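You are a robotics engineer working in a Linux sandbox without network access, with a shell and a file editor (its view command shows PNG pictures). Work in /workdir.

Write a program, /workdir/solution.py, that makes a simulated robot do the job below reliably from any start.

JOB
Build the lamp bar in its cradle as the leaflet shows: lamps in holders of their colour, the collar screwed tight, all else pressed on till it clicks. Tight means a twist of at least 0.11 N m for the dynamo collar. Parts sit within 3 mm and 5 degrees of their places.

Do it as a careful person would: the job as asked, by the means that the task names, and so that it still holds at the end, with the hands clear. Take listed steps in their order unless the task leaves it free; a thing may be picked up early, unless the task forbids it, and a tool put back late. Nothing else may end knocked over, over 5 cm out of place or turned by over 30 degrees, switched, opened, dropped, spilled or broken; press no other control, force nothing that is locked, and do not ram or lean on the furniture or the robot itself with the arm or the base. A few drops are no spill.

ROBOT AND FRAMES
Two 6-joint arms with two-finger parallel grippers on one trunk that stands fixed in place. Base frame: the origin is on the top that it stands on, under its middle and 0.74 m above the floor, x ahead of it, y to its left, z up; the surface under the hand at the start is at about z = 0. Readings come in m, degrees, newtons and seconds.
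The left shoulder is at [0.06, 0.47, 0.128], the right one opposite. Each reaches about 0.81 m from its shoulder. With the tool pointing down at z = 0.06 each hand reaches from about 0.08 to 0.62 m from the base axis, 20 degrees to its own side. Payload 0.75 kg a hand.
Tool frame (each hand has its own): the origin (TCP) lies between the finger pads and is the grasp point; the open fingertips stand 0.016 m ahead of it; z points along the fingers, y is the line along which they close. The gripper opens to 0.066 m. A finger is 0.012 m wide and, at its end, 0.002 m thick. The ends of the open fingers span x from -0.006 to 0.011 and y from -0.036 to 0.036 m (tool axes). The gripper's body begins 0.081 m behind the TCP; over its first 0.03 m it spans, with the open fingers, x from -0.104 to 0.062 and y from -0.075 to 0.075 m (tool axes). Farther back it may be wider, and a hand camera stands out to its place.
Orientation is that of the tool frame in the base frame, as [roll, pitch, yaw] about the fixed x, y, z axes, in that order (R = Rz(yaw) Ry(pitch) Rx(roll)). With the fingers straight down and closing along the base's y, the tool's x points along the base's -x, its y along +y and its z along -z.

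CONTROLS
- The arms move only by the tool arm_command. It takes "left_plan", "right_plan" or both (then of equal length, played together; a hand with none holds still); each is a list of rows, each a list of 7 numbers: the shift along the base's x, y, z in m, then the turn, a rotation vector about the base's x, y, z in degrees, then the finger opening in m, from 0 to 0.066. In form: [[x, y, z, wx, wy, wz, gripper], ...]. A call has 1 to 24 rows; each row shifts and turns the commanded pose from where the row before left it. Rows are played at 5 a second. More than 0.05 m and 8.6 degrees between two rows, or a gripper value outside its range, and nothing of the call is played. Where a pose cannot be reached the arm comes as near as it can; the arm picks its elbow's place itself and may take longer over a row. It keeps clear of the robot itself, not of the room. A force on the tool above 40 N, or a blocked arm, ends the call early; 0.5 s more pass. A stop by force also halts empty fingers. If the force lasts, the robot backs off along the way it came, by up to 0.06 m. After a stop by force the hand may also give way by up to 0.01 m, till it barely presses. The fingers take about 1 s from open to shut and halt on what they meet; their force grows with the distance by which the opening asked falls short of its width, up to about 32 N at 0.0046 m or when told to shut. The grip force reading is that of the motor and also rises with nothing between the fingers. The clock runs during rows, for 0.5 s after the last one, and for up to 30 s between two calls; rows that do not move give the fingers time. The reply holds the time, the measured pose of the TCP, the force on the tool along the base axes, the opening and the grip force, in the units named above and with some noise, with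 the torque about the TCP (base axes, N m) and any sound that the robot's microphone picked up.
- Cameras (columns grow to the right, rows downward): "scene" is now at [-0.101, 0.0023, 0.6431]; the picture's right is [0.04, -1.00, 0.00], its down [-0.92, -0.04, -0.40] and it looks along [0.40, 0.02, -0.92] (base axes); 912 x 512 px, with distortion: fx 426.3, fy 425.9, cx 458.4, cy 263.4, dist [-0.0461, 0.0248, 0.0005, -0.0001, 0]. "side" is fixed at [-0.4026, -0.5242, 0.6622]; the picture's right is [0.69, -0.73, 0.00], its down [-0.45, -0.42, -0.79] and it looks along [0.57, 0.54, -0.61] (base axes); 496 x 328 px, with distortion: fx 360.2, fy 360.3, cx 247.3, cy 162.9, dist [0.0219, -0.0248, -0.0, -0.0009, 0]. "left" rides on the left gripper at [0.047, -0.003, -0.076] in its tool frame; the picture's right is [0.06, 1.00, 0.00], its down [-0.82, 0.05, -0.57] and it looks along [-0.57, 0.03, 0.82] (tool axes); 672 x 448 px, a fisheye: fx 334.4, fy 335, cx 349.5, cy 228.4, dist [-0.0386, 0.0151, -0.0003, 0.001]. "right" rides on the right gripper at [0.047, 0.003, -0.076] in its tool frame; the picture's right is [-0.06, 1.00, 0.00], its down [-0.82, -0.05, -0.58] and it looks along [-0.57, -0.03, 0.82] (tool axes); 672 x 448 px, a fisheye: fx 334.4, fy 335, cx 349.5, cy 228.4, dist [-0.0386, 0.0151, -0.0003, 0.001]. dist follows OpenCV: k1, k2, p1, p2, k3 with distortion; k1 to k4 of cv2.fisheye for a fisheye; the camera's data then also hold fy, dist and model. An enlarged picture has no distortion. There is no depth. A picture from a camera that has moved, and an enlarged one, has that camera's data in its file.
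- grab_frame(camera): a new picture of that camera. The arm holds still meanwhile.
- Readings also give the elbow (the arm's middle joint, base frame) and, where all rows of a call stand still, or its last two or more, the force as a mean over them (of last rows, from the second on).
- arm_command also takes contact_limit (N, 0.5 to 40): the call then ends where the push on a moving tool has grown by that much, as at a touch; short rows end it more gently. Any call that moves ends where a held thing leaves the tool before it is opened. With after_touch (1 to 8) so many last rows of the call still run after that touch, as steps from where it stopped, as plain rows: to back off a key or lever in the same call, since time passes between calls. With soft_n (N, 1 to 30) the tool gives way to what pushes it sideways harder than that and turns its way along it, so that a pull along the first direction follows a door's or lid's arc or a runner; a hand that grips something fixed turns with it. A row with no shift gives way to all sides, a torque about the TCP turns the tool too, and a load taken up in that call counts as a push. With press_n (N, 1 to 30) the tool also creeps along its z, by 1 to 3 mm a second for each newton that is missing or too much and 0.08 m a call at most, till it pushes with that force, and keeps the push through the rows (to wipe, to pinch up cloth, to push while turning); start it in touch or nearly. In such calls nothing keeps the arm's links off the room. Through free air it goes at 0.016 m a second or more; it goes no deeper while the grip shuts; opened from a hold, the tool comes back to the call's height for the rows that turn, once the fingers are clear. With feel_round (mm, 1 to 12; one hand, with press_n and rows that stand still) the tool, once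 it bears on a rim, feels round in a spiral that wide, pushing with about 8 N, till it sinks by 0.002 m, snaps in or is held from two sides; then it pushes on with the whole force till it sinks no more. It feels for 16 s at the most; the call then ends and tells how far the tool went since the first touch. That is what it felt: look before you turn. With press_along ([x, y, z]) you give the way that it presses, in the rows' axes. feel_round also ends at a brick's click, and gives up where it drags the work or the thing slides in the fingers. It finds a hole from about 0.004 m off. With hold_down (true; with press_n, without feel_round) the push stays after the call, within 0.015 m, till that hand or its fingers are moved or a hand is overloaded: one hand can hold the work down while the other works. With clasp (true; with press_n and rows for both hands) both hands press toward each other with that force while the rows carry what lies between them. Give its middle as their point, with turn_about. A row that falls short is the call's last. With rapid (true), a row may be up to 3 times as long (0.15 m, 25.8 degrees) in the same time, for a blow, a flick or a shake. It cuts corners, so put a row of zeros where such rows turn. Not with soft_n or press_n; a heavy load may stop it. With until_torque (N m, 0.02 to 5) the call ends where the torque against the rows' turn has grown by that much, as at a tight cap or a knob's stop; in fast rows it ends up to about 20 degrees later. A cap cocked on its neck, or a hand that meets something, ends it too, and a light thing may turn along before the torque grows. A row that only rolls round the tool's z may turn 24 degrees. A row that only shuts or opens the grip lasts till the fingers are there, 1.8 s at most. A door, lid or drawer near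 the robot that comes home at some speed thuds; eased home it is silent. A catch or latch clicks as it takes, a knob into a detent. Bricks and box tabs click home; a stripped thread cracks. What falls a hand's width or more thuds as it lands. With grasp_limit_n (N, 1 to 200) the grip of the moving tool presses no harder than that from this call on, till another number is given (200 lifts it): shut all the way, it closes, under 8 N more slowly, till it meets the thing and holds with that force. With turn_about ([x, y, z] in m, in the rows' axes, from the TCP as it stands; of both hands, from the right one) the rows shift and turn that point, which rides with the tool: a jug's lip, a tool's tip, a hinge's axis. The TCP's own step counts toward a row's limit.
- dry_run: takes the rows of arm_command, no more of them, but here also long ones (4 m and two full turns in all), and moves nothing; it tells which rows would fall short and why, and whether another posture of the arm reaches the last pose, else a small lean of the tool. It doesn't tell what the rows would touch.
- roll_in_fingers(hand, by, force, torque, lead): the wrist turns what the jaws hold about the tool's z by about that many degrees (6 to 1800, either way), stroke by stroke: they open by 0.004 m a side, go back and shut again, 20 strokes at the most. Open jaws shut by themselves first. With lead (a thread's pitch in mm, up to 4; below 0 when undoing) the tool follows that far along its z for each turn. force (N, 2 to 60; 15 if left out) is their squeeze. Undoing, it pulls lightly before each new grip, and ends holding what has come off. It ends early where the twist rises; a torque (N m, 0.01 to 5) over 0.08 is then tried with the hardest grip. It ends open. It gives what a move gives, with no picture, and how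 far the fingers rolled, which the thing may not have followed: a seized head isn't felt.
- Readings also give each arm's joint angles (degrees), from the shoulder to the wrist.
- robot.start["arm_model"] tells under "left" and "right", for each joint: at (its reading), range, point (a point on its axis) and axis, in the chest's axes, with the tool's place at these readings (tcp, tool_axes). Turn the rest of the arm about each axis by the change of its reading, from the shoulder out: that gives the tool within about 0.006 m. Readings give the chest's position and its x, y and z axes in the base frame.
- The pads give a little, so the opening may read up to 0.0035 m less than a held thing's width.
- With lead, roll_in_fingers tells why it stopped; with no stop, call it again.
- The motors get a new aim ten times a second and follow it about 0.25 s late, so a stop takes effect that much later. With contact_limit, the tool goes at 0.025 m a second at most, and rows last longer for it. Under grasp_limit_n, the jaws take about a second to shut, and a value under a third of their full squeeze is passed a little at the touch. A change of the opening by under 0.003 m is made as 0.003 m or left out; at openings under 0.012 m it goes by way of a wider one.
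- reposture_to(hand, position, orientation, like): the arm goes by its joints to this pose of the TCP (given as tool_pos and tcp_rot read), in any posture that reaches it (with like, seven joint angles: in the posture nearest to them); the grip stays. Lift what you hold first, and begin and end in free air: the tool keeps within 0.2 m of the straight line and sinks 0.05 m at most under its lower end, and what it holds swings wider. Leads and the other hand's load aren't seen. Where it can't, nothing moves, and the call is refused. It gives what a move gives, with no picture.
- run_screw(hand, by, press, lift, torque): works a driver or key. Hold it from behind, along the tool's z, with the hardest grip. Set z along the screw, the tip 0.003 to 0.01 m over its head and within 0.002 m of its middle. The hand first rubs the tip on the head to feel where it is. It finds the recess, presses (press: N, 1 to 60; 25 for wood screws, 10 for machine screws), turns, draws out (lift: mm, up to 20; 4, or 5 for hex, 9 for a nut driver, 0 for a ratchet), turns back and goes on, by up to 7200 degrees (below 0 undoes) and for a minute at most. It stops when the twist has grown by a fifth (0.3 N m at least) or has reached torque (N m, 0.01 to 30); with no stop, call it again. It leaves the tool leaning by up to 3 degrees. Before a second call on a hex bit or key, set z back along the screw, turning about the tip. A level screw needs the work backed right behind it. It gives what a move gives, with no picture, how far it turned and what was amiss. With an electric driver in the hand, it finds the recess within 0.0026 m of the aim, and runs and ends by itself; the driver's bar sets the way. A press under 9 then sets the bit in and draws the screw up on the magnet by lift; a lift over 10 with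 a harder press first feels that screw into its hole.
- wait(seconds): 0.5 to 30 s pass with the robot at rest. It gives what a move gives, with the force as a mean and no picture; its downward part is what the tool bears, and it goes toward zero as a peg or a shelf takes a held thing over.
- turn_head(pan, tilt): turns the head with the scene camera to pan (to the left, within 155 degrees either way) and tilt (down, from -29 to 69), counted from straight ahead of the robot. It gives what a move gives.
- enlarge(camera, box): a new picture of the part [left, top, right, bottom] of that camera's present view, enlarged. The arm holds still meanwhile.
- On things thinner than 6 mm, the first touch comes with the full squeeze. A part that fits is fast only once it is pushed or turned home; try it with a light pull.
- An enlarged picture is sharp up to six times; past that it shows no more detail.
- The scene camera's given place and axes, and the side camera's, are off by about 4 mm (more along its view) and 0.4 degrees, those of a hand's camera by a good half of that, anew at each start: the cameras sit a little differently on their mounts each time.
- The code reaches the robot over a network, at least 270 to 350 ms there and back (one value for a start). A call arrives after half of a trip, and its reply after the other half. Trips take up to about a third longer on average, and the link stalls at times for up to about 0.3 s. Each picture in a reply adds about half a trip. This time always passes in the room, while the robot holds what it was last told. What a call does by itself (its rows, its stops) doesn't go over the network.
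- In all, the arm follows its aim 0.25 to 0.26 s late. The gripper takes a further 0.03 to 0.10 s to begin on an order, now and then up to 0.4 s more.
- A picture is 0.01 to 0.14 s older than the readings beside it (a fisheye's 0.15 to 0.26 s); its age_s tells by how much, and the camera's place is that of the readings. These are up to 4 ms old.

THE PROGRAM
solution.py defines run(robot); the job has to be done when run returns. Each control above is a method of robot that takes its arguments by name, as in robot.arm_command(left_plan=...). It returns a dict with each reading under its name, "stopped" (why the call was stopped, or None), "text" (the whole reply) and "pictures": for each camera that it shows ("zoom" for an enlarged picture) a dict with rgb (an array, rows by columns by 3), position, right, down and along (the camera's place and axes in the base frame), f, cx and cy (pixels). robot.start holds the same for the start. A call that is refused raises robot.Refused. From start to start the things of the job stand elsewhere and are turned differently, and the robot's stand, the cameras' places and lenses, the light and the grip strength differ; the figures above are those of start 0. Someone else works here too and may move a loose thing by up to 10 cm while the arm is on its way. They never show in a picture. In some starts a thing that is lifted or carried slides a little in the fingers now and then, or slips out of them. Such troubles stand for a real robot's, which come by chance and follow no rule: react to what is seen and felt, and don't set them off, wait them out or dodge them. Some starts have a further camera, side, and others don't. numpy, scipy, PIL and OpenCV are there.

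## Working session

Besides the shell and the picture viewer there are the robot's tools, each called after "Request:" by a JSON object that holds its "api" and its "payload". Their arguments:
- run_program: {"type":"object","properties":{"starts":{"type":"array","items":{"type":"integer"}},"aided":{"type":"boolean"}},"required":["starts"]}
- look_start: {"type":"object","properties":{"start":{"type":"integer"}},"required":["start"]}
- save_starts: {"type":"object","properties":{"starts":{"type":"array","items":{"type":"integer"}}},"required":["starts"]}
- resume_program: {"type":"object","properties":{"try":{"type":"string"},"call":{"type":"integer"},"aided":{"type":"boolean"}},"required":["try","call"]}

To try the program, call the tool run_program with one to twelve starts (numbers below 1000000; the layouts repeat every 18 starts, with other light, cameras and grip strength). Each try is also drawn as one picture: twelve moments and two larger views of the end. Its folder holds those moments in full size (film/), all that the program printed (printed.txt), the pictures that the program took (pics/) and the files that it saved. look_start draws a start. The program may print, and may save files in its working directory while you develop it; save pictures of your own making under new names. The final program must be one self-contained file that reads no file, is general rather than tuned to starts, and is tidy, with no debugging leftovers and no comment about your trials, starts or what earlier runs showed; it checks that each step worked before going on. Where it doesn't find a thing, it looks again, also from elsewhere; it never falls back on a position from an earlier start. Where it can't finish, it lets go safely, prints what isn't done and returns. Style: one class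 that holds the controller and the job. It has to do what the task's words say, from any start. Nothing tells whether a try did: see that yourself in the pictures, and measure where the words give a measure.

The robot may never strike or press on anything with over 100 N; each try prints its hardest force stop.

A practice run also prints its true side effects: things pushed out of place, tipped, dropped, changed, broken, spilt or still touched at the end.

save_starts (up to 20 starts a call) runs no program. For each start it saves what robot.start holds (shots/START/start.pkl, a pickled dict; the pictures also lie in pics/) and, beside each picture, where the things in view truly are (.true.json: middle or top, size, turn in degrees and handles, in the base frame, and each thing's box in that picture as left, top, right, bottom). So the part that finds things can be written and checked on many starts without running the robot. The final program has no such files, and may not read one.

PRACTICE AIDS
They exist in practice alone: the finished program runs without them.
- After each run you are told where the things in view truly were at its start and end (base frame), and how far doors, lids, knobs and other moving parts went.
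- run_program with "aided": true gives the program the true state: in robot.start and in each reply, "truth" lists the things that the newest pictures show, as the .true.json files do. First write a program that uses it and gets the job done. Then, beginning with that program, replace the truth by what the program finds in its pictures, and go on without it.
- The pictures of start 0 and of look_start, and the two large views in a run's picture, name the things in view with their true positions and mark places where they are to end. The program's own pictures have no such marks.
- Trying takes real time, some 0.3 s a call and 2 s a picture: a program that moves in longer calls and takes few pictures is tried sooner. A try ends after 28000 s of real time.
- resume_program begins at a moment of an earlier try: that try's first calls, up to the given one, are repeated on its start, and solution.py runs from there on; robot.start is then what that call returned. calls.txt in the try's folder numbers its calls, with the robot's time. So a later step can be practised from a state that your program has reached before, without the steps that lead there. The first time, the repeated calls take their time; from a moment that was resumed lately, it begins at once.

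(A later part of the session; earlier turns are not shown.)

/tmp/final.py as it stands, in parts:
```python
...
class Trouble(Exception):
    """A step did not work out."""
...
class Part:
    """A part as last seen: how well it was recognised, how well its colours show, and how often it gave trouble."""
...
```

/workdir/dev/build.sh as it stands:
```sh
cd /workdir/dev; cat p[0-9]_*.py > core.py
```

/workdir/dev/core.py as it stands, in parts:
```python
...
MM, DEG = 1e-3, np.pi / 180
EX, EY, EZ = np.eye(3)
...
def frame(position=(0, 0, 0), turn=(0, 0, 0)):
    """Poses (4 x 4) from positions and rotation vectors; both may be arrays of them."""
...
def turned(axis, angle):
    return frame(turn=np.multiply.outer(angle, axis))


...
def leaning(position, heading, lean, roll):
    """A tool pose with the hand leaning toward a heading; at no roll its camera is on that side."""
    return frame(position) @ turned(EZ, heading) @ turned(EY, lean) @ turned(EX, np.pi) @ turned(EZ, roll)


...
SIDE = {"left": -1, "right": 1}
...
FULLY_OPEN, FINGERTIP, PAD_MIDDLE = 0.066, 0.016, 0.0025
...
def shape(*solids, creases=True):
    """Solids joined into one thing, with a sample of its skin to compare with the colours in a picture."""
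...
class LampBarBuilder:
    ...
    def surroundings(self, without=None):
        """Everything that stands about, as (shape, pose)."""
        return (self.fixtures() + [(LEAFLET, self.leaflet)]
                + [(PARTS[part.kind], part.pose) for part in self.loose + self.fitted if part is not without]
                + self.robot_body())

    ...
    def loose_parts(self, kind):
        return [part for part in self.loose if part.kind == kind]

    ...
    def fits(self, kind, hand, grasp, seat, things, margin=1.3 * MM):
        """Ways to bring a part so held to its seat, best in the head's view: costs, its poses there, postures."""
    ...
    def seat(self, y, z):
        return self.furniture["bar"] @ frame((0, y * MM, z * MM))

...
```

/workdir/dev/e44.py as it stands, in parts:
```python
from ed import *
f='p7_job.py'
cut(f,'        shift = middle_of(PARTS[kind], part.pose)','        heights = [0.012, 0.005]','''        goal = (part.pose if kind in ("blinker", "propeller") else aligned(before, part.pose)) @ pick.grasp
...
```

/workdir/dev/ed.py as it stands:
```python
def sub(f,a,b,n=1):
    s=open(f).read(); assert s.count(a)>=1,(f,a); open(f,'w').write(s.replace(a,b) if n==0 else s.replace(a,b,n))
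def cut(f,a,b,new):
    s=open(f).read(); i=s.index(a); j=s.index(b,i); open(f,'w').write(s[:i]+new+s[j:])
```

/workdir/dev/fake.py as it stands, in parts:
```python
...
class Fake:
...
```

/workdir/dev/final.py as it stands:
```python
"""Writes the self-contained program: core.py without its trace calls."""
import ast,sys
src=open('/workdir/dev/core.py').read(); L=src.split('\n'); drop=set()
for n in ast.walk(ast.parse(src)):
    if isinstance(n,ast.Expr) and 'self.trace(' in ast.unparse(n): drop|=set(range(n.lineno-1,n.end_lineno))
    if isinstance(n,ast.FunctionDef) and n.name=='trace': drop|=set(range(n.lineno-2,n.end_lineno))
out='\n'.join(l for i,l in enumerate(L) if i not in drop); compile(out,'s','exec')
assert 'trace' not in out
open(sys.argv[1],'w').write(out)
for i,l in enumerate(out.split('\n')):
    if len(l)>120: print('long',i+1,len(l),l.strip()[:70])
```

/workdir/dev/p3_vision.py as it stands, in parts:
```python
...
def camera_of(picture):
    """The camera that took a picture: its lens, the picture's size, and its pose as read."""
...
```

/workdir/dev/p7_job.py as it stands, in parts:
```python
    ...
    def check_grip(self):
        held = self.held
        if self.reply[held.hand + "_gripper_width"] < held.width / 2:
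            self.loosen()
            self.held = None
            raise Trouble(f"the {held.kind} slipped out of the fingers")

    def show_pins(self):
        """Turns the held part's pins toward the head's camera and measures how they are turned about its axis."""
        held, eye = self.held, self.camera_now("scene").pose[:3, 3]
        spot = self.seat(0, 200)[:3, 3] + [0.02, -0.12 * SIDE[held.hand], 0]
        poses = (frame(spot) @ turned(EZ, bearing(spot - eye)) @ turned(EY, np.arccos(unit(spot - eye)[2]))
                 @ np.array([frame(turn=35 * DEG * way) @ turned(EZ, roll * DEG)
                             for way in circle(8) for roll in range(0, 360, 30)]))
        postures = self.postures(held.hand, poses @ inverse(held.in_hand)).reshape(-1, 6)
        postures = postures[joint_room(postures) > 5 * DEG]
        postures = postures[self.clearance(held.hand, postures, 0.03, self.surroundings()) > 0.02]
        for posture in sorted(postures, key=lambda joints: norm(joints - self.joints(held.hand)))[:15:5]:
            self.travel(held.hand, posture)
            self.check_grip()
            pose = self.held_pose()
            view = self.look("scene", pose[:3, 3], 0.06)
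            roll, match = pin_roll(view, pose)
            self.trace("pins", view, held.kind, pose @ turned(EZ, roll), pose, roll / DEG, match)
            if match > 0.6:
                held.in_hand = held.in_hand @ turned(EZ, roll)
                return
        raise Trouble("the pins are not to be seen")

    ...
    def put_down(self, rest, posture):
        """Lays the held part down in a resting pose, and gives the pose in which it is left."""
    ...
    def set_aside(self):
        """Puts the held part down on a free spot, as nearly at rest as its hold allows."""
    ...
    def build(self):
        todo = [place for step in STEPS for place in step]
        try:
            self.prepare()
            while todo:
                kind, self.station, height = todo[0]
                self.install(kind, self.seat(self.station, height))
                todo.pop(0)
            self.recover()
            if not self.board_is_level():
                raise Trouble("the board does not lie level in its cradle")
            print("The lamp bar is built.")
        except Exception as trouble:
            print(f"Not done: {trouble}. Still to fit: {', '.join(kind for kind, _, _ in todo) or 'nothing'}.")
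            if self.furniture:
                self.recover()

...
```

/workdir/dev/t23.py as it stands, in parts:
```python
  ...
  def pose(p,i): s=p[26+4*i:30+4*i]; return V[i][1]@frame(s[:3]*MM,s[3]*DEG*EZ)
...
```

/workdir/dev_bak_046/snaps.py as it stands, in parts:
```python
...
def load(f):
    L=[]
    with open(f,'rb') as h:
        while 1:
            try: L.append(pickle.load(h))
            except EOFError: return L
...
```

View /tmp/w/ends.png

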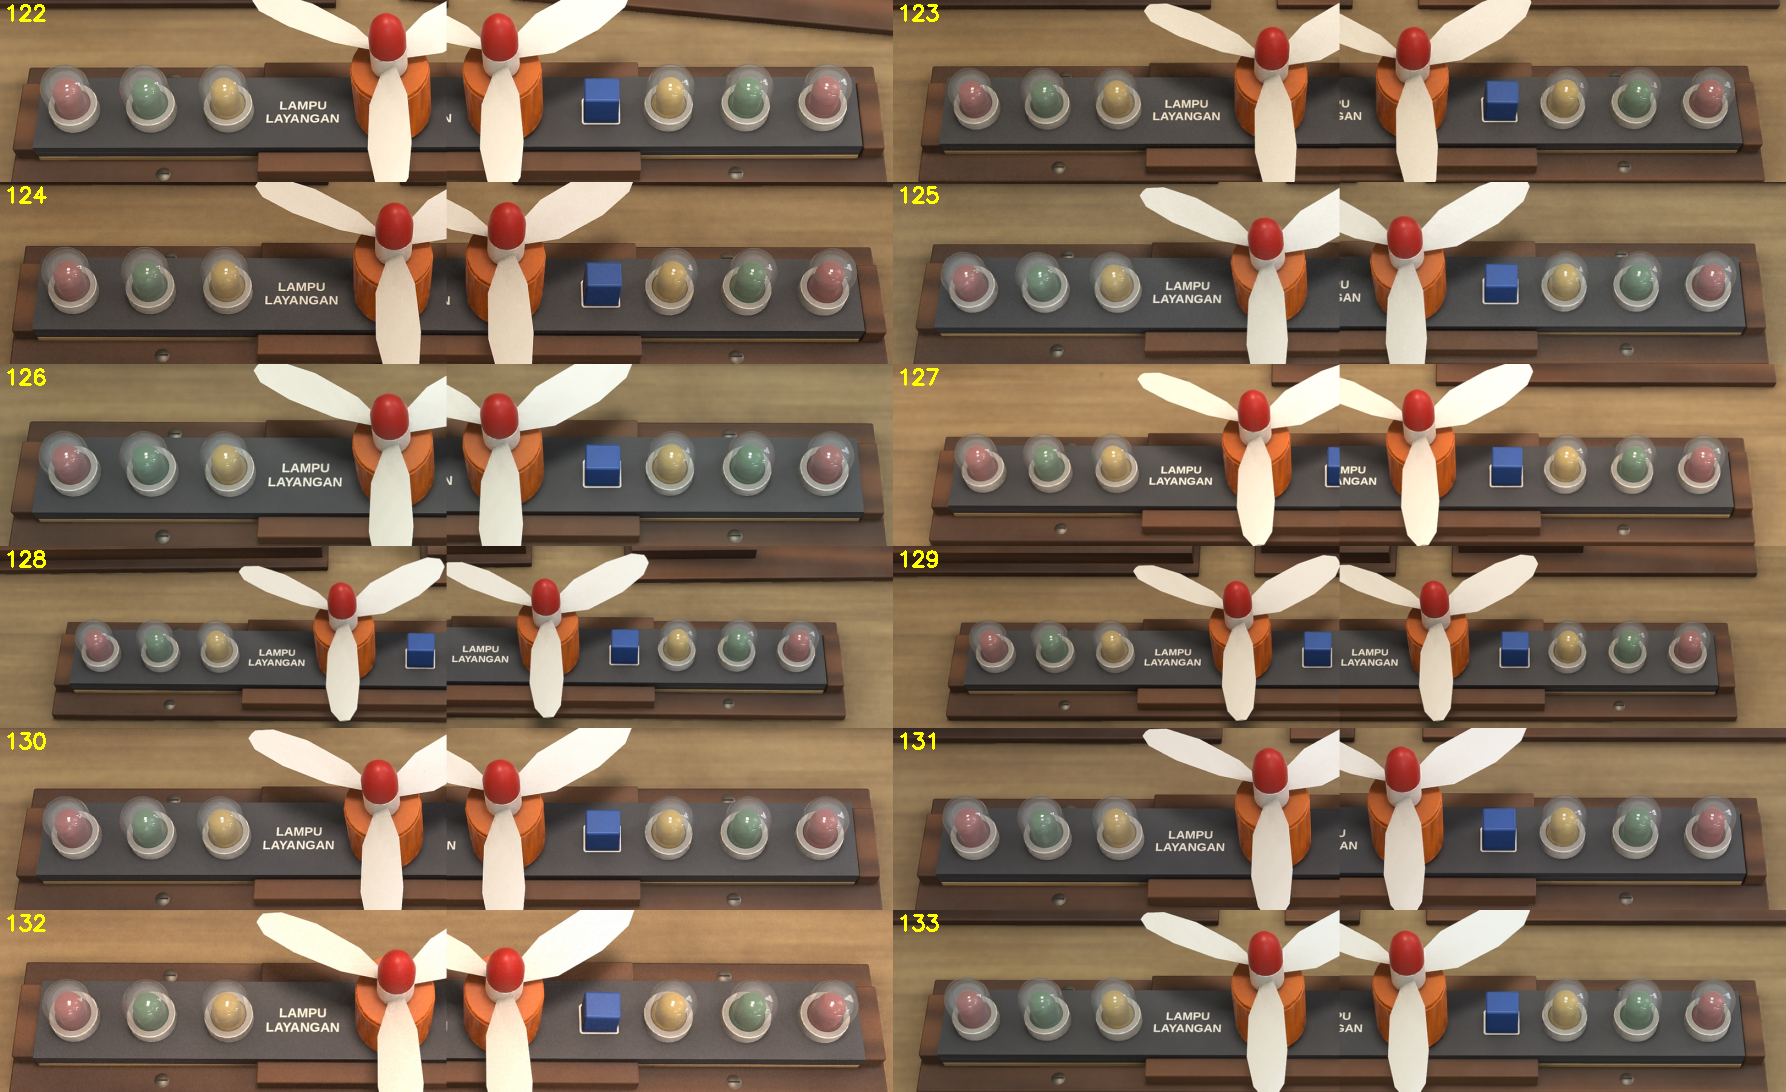

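```bash
cd /workdir/dev; export OMP_NUM_THREADS=1; cat snaps.py; python - <<'E'
import glob,pickle
from exp import *
for d in sorted(glob.glob('/workdir/runs/0[34][0-9]_start*')):
    try: f=open(d+'/log.pkl','rb')
    except OSError: continue
    ev=[]
    while True:
        try: n,k,a,r,x,note=pickle.load(f)
        except Exception: break
        h=x.partition('heard:')[2].split('|')[0]
        if 'pop' in h: ev.append((n,note and note[2],h.strip()[:40]))
    if ev: print(d[-12:],ev)
E
head -c 600 ../runs/048_start130/calls.txt; ls ../runs/048_start130/pics | grep png | sed -n 30,110p | tr '\n' ' '
```

```text
import sys,pickle,glob,re
def load(f):
    L=[]
    with open(f,'rb') as h:
        while 1:
            try: L.append(pickle.load(h))
            except EOFError: return L
import core
for d in sys.argv[1:]:
  for d in sorted(glob.glob('/workdir/runs/'+d+'*')):
    L=load(d+'/log.pkl'); ev=[]; net=0
    for n,k,a,r,ex,note in L:
        m=ex.partition('heard:')[2].split('|')[0].strip()
        if m:
            net+=m.count('snap')-m.count('pop'); ev.append(f"{n}:{(note[2] or '-').split()[-1][:4] if note else '?'}:{m}")
    print(d.split('/')[-1],'net',net,' '.join(e for e in ev if not re.match(r'\d+:(lamp|lens|blin|dyna):snap$',e)))
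s/032_start0 [(666, 'propeller', 'pop')]
s/034_start0 [(723, 'propeller', 'pop'), (733, 'propeller', 'pop'), (779, None, 'pop'), (785, None, 'pop'), (797, None, 'pop')]
s/035_start2 [(761, 'cap', 'pop')]
s/039_start9 [(727, 'cap', 'pop')]
/040_start14 [(661, 'propeller', 'pop'), (705, 'cap', 'pop')]
/040_start16 [(652, 'propeller', 'pop'), (682, 'cap', 'pop'), (695, 'cap', 'pop')]
/042_start18 [(722, 'cap', 'pop')]
/042_start19 [(716, 'propeller', 'pop'), (742, 'cap', 'pop')]
/042_start22 [(833, 'cap', 'pop')]
/042_start24 [(922, 'cap', 'pop'), (932, 'cap', 'pop')]
046_start103 [(913, 'propeller', 'pop')]
046_start104 [(911, 'propeller', 'pop'), (921, 'propeller', 'pop'), (1006, 'propeller', 'pop')]
046_start106 [(1118, 'lens', 'pop'), (1234, 'lens', 'pop'), (1391, 'lens', 'pop'), (1881, 'lens', 'pop'), (2297, 'lens', 'pop'), (2434, 'lens', 'pop')]
046_start108 [(240, 'collar', 'pop'), (297, None, 'pop'), (328, None, 'pop')]
046_start109 [(921, 'propeller', 'pop'), (952, 'propeller', 'pop')]
1 3.0 s arm_command
2 6.0 s arm_command
3 7.5 s turn_head
4 7.8 s grab_frame
5 9.1 s enlarge
6 9.8 s enlarge
7 10.4 s enlarge
8 11.1 s enlarge
9 12.3 s grab_frame
10 13.0 s enlarge
11 14.4 s enlarge
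12 16.4 s enlarge
13 17.2 s enlarge
14 19.2 s enlarge
15 22.8 s enlarge
16 25.8 s enlarge
17 27.8 s enlarge
18 30.6 s enlarge
19 31.9 s enlarge
20 33.7 s enlarge
21 36.9 s enlarge
22 38.2 s enlarge
23 39.1 s enlarge
24 40.5 s enlarge
25 41.5 s enlarge
26 43.7 s enlarge
27 49.9 s arm_command
28 50.2 s grab_frame
29 53.5 s arm_command
30 53.9 s grab_frame
31 57.8 s arm_command
32 58.1 s grab_frame
33040_left.png 043_left.png 045_left.png 050_left.png 054_left.png 060_right.png 062_right.png 065_right.png 068_right.png 070_right.png 074_right.png 078_right.png 084_zoom.png 093_zoom.png 106_scene.png 107_zoom.png 108_zoom.png 109_zoom.png 110_zoom.png 111_zoom.png 112_zoom.png 113_zoom.png 114_scene.png 115_zoom.png 116_zoom.png 121_zoom.png 129_zoom.png 141_scene.png 142_zoom.png 143_zoom.png 144_zoom.png 145_zoom.png 146_zoom.png 147_zoom.png 148_zoom.png 149_scene.png 150_zoom.png 151_zoom.png 156_zoom.png 165_zoom.png 178_scene.png 179_zoom.png 180_zoom.png 181_zoom.png 182_zoom.png 183_zoom.png 184_zoom.png 185_zoom.png 186_scene.png 187_zoom.png 188_zoom.png 192_zoom.png 201_zoom.png 206_zoom.png 207_zoom.png 208_right.png 219_zoom.png 227_zoom.png 228_zoom.png 229_right.png 271_zoom.png 288_zoom.png 295_zoom.png 296_zoom.png 297_right.png 310_zoom.png 327_zoom.png 337_zoom.png 338_zoom.png 339_left.png 357_zoom.png 366_zoom.png 367_zoom.png 368_left.png 385_zoom.png 401_zoom.png 411_zoom.png 412_zoom.png 413_left.png 427_zoom.png 445_zoom.png 
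```

```bash
cd /workdir/runs/048_start130/pics; python - <<'E'
import cv2,numpy as np
ims=[]
for n in '084 093 115 121 129 150 156 165 187 192 201 207'.split():
    im=cv2.imread(f'{n}_zoom.png'); h,w=im.shape[:2]; im=cv2.resize(im,(440,int(440*h/w)),interpolation=cv2.INTER_AREA); im=cv2.copyMakeBorder(im,0,296-im.shape[0],0,0,0); cv2.putText(im,n,(4,20),0,0.7,(0,255,255),2); ims.append(im)
cv2.imwrite('/tmp/w/a.png',np.vstack([np.hstack(ims[k:k+4]) for k in (0,4,8)]))
E
```

```text
Traceback (most recent call last):
  File "<stdin>", line 4, in <module>
cv2.error: OpenCV(4.12.0) /io/opencv/modules/core/src/copy.cpp:1160: error: (-215:Assertion failed) top >= 0 && bottom >= 0 && left >= 0 && right >= 0 && _src.dims() <= 2 in function 'copyMakeBorder'
```

View /tmp/w/a.png

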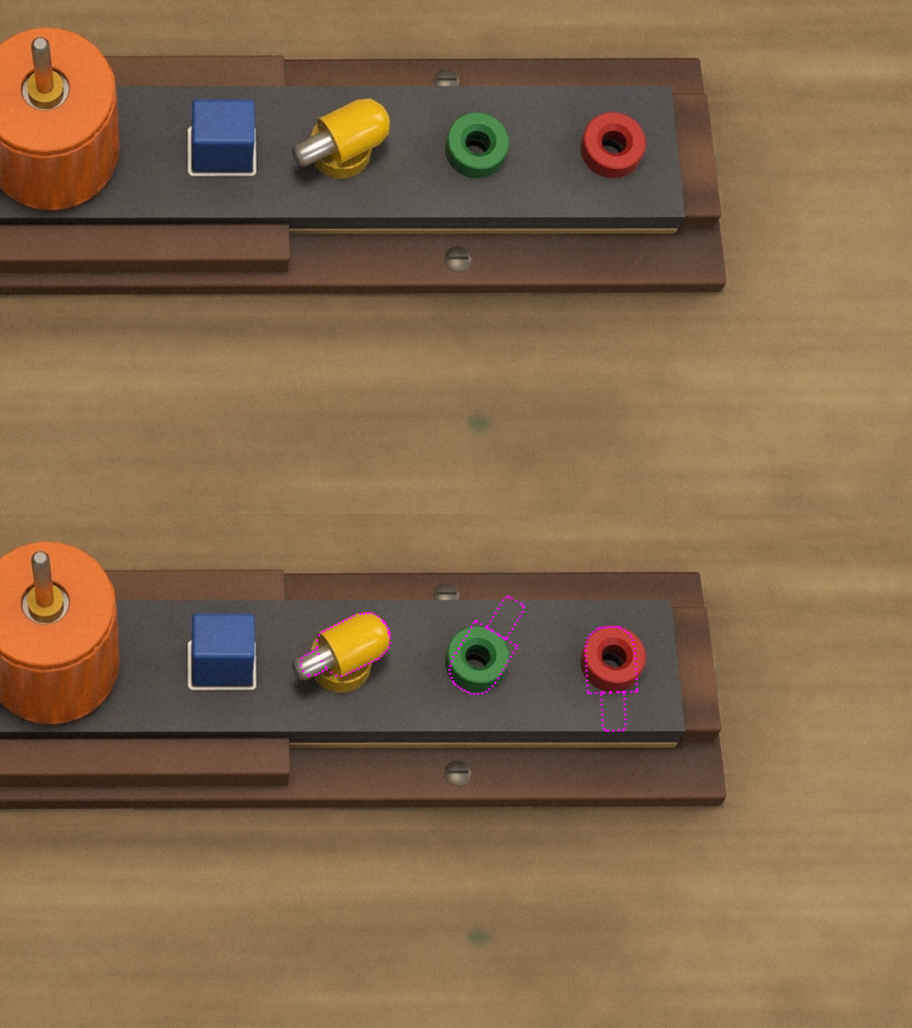

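```bash
cd /workdir/dev; cat > mon.py <<'E'
"""mon.py RUNDIR n n .. -> /tmp/w/mon.png"""
import cv2,numpy as np,sys,glob
ims=[]
for n in sys.argv[2:]:
    im=cv2.imread(glob.glob(f'/workdir/runs/{sys.argv[1]}/pics/{int(n):03d}_*.png')[0]); h,w=im.shape[:2]; k=min(440/w,296/h)
    im=cv2.resize(im,(int(w*k),int(h*k)),interpolation=cv2.INTER_AREA); o=np.zeros((296,440,3),np.uint8); o[:im.shape[0],:im.shape[1]]=im; cv2.putText(o,n,(4,20),0,0.7,(0,255,255),2); ims.append(o)
while len(ims)%4: ims.append(ims[0]*0)
cv2.imwrite('/tmp/w/mon.png',np.vstack([np.hstack(ims[k:k+4]) for k in range(0,len(ims),4)]))
E
python mon.py 048_start130 084 093 115 121 129 150 156 165 187 192 201 207
```

```text
(no output)
```

View /tmp/w/mon.png

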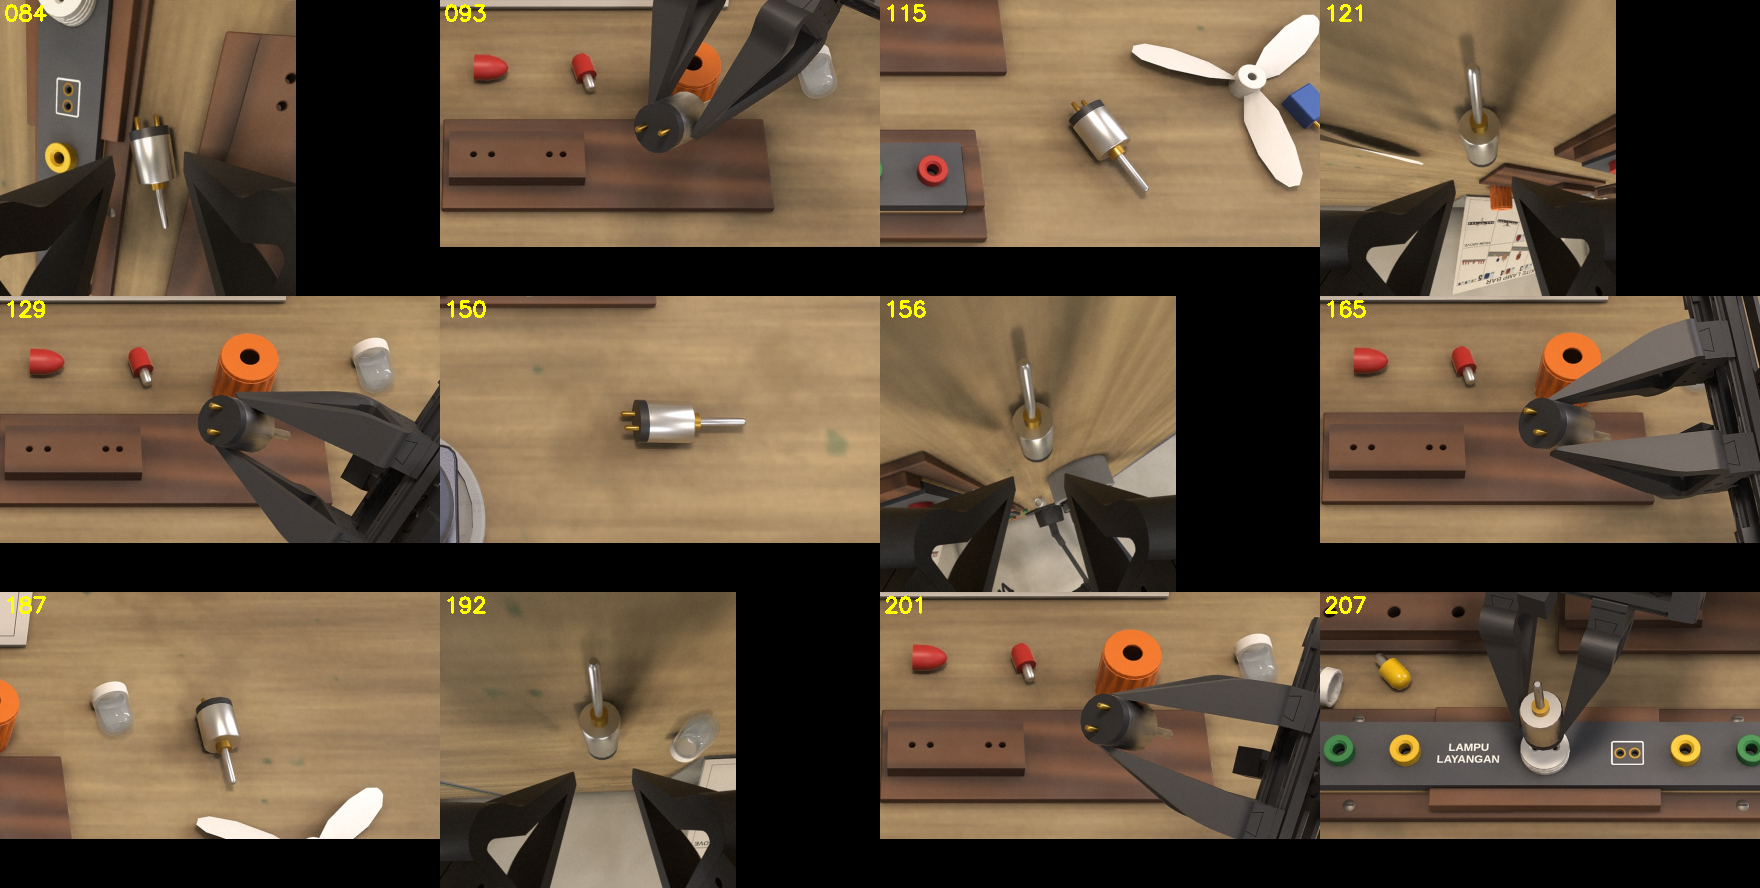

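```bash
cd /workdir/dev; export OMP_NUM_THREADS=1; cat t30.py | head -30; cat > t36.py <<'E'
from fake import *
import sys
np.set_printoptions(precision=1,suppress=True,linewidth=200)
for n in map(int,sys.argv[1:]):
    b=LampBarBuilder(Fake(n)); b.wide['scene']=camera_of(b.robot.wide); b.furniture,b.leaflet,b.loose=pickle.load(open(f'lay{n}.pkl','rb'))
    d=b.loose_parts('dynamo')[0]; things=b.surroundings(without=d); seat=b.seat(0,32.5); print(n,'bar',b.furniture['bar'][:2,3]*1000, 'pins slope',round(np.degrees(np.arcsin(d.pose[2,1]))))
    print('roll        ',np.arange(-90,90,10.))
    for hand in SIDE:
        for lean in 40,45,52,60:
            for roll in 0,np.pi:
                g=frame(0.018*EZ)@leaning((0,0,0),0,lean*DEG,0)@frame((0.007-FINGERTIP)*EZ)@turned(EZ,roll)@frame(-PAD_MIDDLE*EX)
                c=np.array([b.fits('dynamo',hand,turned(EZ,r*DEG)@g,seat,things,-MM)[0].min() for r in range(-90,90,10)])
                if lean in (40,52): print(f'{hand:5} {lean} {"top " if g[2,0]>0 else "side"}',c)
E
python t36.py 4 6 2>&1 | tail -24
```

```text
from t8 import *
def scatter(seed):
    r=np.random.default_rng(seed); b=builder(seed%18); bar=b.furniture['bar']
    to=np.array([r.choice([.12,.17,.22,.27]),r.choice([-.014,.036]),0]); d=(to-bar[:3,3])*[1,1,0]
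    b.furniture={k:shifted(p,d) for k,p in b.furniture.items()}; b.leaflet=shifted(b.leaflet,d)
    old=b.loose; b.loose=[]
    for p in old: p.pose=shifted(p.pose,d)
    for i,p in enumerate(old):
        th=PARTS[p.kind]; m=middle_of(th,p.pose); flat=abs(p.pose[2,2])<0.03 or p.pose[2,2]>0.99
        things=b.surroundings()+[(PARTS[q.kind],q.pose) for q in old[i+1:]]
        def ok(pose):
            mm=middle_of(th,pose); pts=carry(pose,th.cloud)+1.5*MM*EZ
            return b.gaps(pts,things).min()>0 and min(norm(mm[:2]-SHOULDER[h][:2]) for h in SIDE)>0.15 and norm(mm[:2])>0.1
        for k in range(200):
            if not flat and ok(p.pose): break
            pose=moved(p.pose,np.zeros(6)); pose=frame(m+np.append(r.normal(0,.006+.0004*k,2),0))@turned(EZ,r.uniform(0,6.28))@frame(-m)@p.pose
            if ok(pose) and (carry(pose,th.hull)[:,2].min()<2*MM or b.gaps(middle_of(th,pose)[None]*[1,1,0]+3*MM*EZ,b.fixtures())[0]<0): p.pose=pose; break
        b.loose.append(p)
    return b
def simulate(b,out):
    at={h:b.PARKED for h in SIDE}; b.joints=lambda h:at[h]
    def go(h,goal,opening,load=None):
        if b.route(h,at[h],goal,opening,load) is None: raise Trouble('route')
        at[h]=goal
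    def handle(part,pick,seat):
        h=pick.hand; part.failures+=1
        for o in SIDE.keys()-{h}:
            if at[o] is not b.PARKED: go(o,b.PARKED,0.03)
        go(h,b.posture(h,above(part.pose@pick.grasp,HOVER),pick.posture),pick.opening)
        ex=round((pick.opening-b.pinch_width(part.kind,pick.grasp))/MM); b.loose.remove(part); load=carry(inverse(pick.grasp),PARTS[part.kind].cloud); w=b.pinch_width(part.kind,pick.grasp)
4 bar [169.4  38.6] pins slope -34
roll         [-90. -80. -70. -60. -50. -40. -30. -20. -10.   0.  10.  20.  30.  40.  50.  60.  70.  80.]
left  40 side [1.2 1.3 1.5 1.5 1.2 1.5 0.9 0.6 0.5 0.5 0.5 0.5 0.5 0.5 0.5 0.5 0.4 0.8]
left  40 top  [1.1 1.8 1.5 1.  0.8 1.6 0.7 0.4 0.3 0.3 0.4 0.4 0.4 0.4 0.4 0.4 0.4 0.5]
left  52 side [0.5 0.5 0.5 0.4 1.7 2.9 3.1 1.5 0.6 0.5 0.5 0.5 0.5 0.5 0.5 0.5 0.4 0.4]
left  52 top  [0.6 1.3 0.8 0.6 1.8 2.9 inf 1.3 0.4 0.4 0.4 0.4 0.4 0.4 0.4 0.4 0.4 0.5]
right 40 side [0.5 0.4 0.4 0.4 0.5 0.5 0.5 0.5 0.8 1.2 2.  inf 5.6 3.4 1.5 0.6 0.6 0.6]
right 40 top  [0.7 0.5 0.5 0.4 0.4 0.4 0.4 0.4 0.7 1.  2.1 inf inf 3.7 1.5 0.6 0.9 2.5]
right 52 side [0.7 0.5 0.5 0.5 0.5 0.5 0.5 0.5 0.9 1.7 inf inf inf inf 3.6 1.3 0.8 inf]
right 52 top  [0.8 0.5 0.5 0.4 0.4 0.4 0.4 0.4 0.8 1.7 inf inf inf inf inf 2.6 0.9 1.1]
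6 bar [115.1  -8.1] pins slope 29
roll         [-90. -80. -70. -60. -50. -40. -30. -20. -10.   0.  10.  20.  30.  40.  50.  60.  70.  80.]
left  40 side [1.3 3.  inf inf inf inf 1.8 1.  0.7 0.5 0.5 0.5 0.5 0.5 0.5 0.4 0.4 0.7]
left  40 top  [1.1 2.1 inf inf inf inf 1.7 0.8 0.5 0.4 0.4 0.4 0.4 0.4 0.4 0.4 0.4 0.7]
left  52 side [0.6 0.7 inf inf inf inf inf 2.  0.9 0.6 0.5 0.5 0.5 0.5 0.5 0.5 0.4 0.5]
left  52 top  [0.9 1.4 inf inf inf inf inf inf inf inf 0.4 0.4 0.4 0.4 0.4 0.4 0.5 0.6]
right 40 side [0.7 0.6 0.4 0.4 0.5 0.5 0.5 0.5 0.5 0.5 0.5 0.7 1.  2.3 inf inf 3.2 0.7]
right 40 top  [1.  0.7 0.4 0.4 0.4 0.4 0.4 0.4 0.4 0.4 0.3 0.6 0.8 2.2 inf inf 2.6 1.7]
right 52 side [0.6 0.5 0.4 0.5 0.5 0.5 0.5 0.5 0.5 0.5 0.7 1.2 3.  inf inf inf 2.1 0.6]
right 52 top  [0.9 0.6 0.5 0.4 0.4 0.4 0.4 inf inf inf 0.5 1.1 2.9 inf inf inf 2.3 1.4]
```

```bash
cd /workdir/runs/048_start125; ls pics | grep scene.png | tr '\n' ' '; echo; n=$(ls pics | grep scene.png | tail -2 | head -1 | cut -d_ -f1); ls pics | grep png | awk -F_ -v n=$n '$1>n-70 && $1<n+40' | tr '\n' ' '; ls film; awk '{print $1,$2,$4}' calls.txt | grep -n "reposture" | tr '\n' ' '
```

```text
000_scene.png 005_scene.png 010_scene.png 361_scene.png 369_scene.png 624_scene.png 632_scene.png 
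557_zoom.png 558_zoom.png 559_right.png 579_zoom.png 595_zoom.png 624_scene.png 625_zoom.png 626_zoom.png 627_zoom.png 628_zoom.png 629_zoom.png 630_zoom.png 631_zoom.png 632_scene.png 633_zoom.png 635_zoom.png 644_zoom.png 645_zoom.png 646_right.png 00_0s.png
01_31s.png
02_83s.png
03_132s.png
04_199s.png
05_369s.png
06_651s.png
07_830s.png
08_1022s.png
09_1196s.png
10_1360s.png
11_1528s.png
73:73 182.9 reposture_to 89:89 207.9 reposture_to 179:179 539.6 reposture_to 195:195 559.3 reposture_to 204:204 576.5 reposture_to 223:223 600.7 reposture_to 232:232 616.9 reposture_to 248:248 643.6 reposture_to 276:276 695.8 reposture_to 292:292 719.2 reposture_to 295:295 727.2 reposture_to 304:304 742.8 reposture_to 338:338 806.3 reposture_to 356:356 831.5 reposture_to 383:383 885.6 reposture_to 405:405 914.7 reposture_to 430:430 960.0 reposture_to 440:440 981.2 reposture_to 456:456 1003.8 reposture_to 466:466 1023.0 reposture_to 482:482 1076.6 reposture_to 507:507 1128.4 reposture_to 527:527 1171.9 reposture_to 587:587 1312.9 reposture_to 609:609 1352.8 reposture_to 654:654 1436.0 reposture_to 
```

```bash
cd /workdir/runs/048_start125; sed -n 530,580p calls.txt | awk '{printf "%s:%s:%s ", $1,$2,substr($4,1,5)}'; echo; python /workdir/dev/mon.py 048_start125 579 595 624 635 644 645 646 632
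```

```text
530:1179.7:enlar 531:1186.7:arm_c 532:1187.9:arm_c 533:1189.0:arm_c 534:1190.4:arm_c 535:1191.8:arm_c 536:1196.0:arm_c 537:1197.7:arm_c 538:1199.1:arm_c 539:1200.1:arm_c 540:1201.3:arm_c 541:1202.7:arm_c 542:1208.4:arm_c 543:1214.0:arm_c 544:1216.5:arm_c 545:1217.0:enlar 546:1219.5:arm_c 547:1221.1:arm_c 548:1222.1:arm_c 549:1223.5:arm_c 550:1225.3:arm_c 551:1231.0:arm_c 552:1235.3:arm_c 553:1236.9:arm_c 554:1243.5:arm_c 555:1245.0:arm_c 556:1250.5:arm_c 557:1252.0:arm_c 558:1257.8:arm_c 559:1259.2:arm_c 560:1262.6:arm_c 561:1268.3:arm_c 562:1270.2:arm_c 563:1271.4:arm_c 564:1272.8:arm_c 565:1273.8:arm_c 566:1275.0:arm_c 567:1276.8:arm_c 568:1280.9:arm_c 569:1281.2:grab_ 570:1282.4:enlar 571:1283.0:enlar 572:1283.7:enlar 573:1284.2:enlar 574:1285.8:enlar 575:1286.3:enlar 576:1290.3:enlar 577:1291.2:grab_ 578:1291.8:enlar 579:1298.7:arm_c 580:1299.0:enlar 
```

View /tmp/w/mon.png

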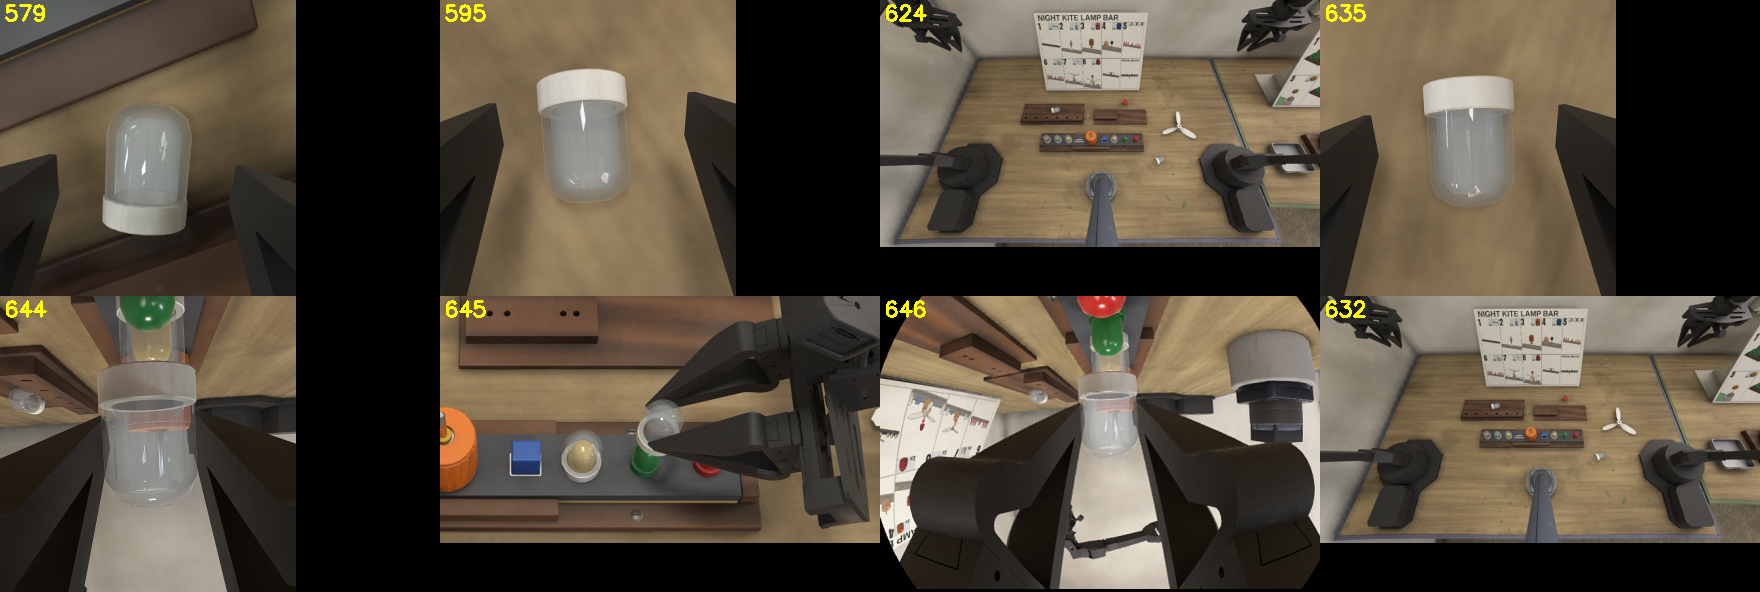

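```bash
cd /workdir/dev; export OMP_NUM_THREADS=1; python - <<'E'
from fake import *
print([round(float(p.shows),2) for n in range(18) for p in pickle.load(open(f'lay{n}.pkl','rb'))[2] if p.kind=='dynamo'])
import sys; sys.path.insert(0,'/workdir/dev')
from ed import *
sub('p7_job.py','''                    self.check_grip()
                    if attempt == 2:
                        self.put_down(*self.held.origin)
                    else:
                        self.set_aside()
''','''                    self.check_grip()
                    kind = self.held.kind
                    left = self.put_down(*self.held.origin) if attempt == 2 else self.set_aside()
                    if kind == "dynamo":  # how its pins are turned is hard to see once it lies
                        self.loose.append(Part(kind, left, shows=0.4))
''')
sub('p7_job.py','''                raise Trouble("the board does not lie level in its cradle")
''','''                raise Trouble("the board does not lie level in its cradle")
            if min(self.clicks.values()) < 0:
                raise Trouble("a part was heard to come undone")
''')
E
sh build.sh; python final.py ../solution.py; cp ../solution.py ../solution_049.py; diff ../solution_048.py ../solution.py
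```

```text
[0.49, 0.48, 0.51, 0.53, 0.51, 0.46, 0.53, 0.38, 0.55, 0.42, 0.39, 0.45, 0.5, 0.5, 0.41, 0.52, 0.52, 0.5]
2027,2030c2027,2030
<                     if attempt == 2:
<                         self.put_down(*self.held.origin)
<                     else:
<                         self.set_aside()
---
>                     kind = self.held.kind
>                     left = self.put_down(*self.held.origin) if attempt == 2 else self.set_aside()
>                     if kind == "dynamo":  # how its pins are turned is hard to see once it lies
>                         self.loose.append(Part(kind, left, shows=0.4))
2143a2144,2145
>             if min(self.clicks.values()) < 0:
>                 raise Trouble("a part was heard to come undone")
```

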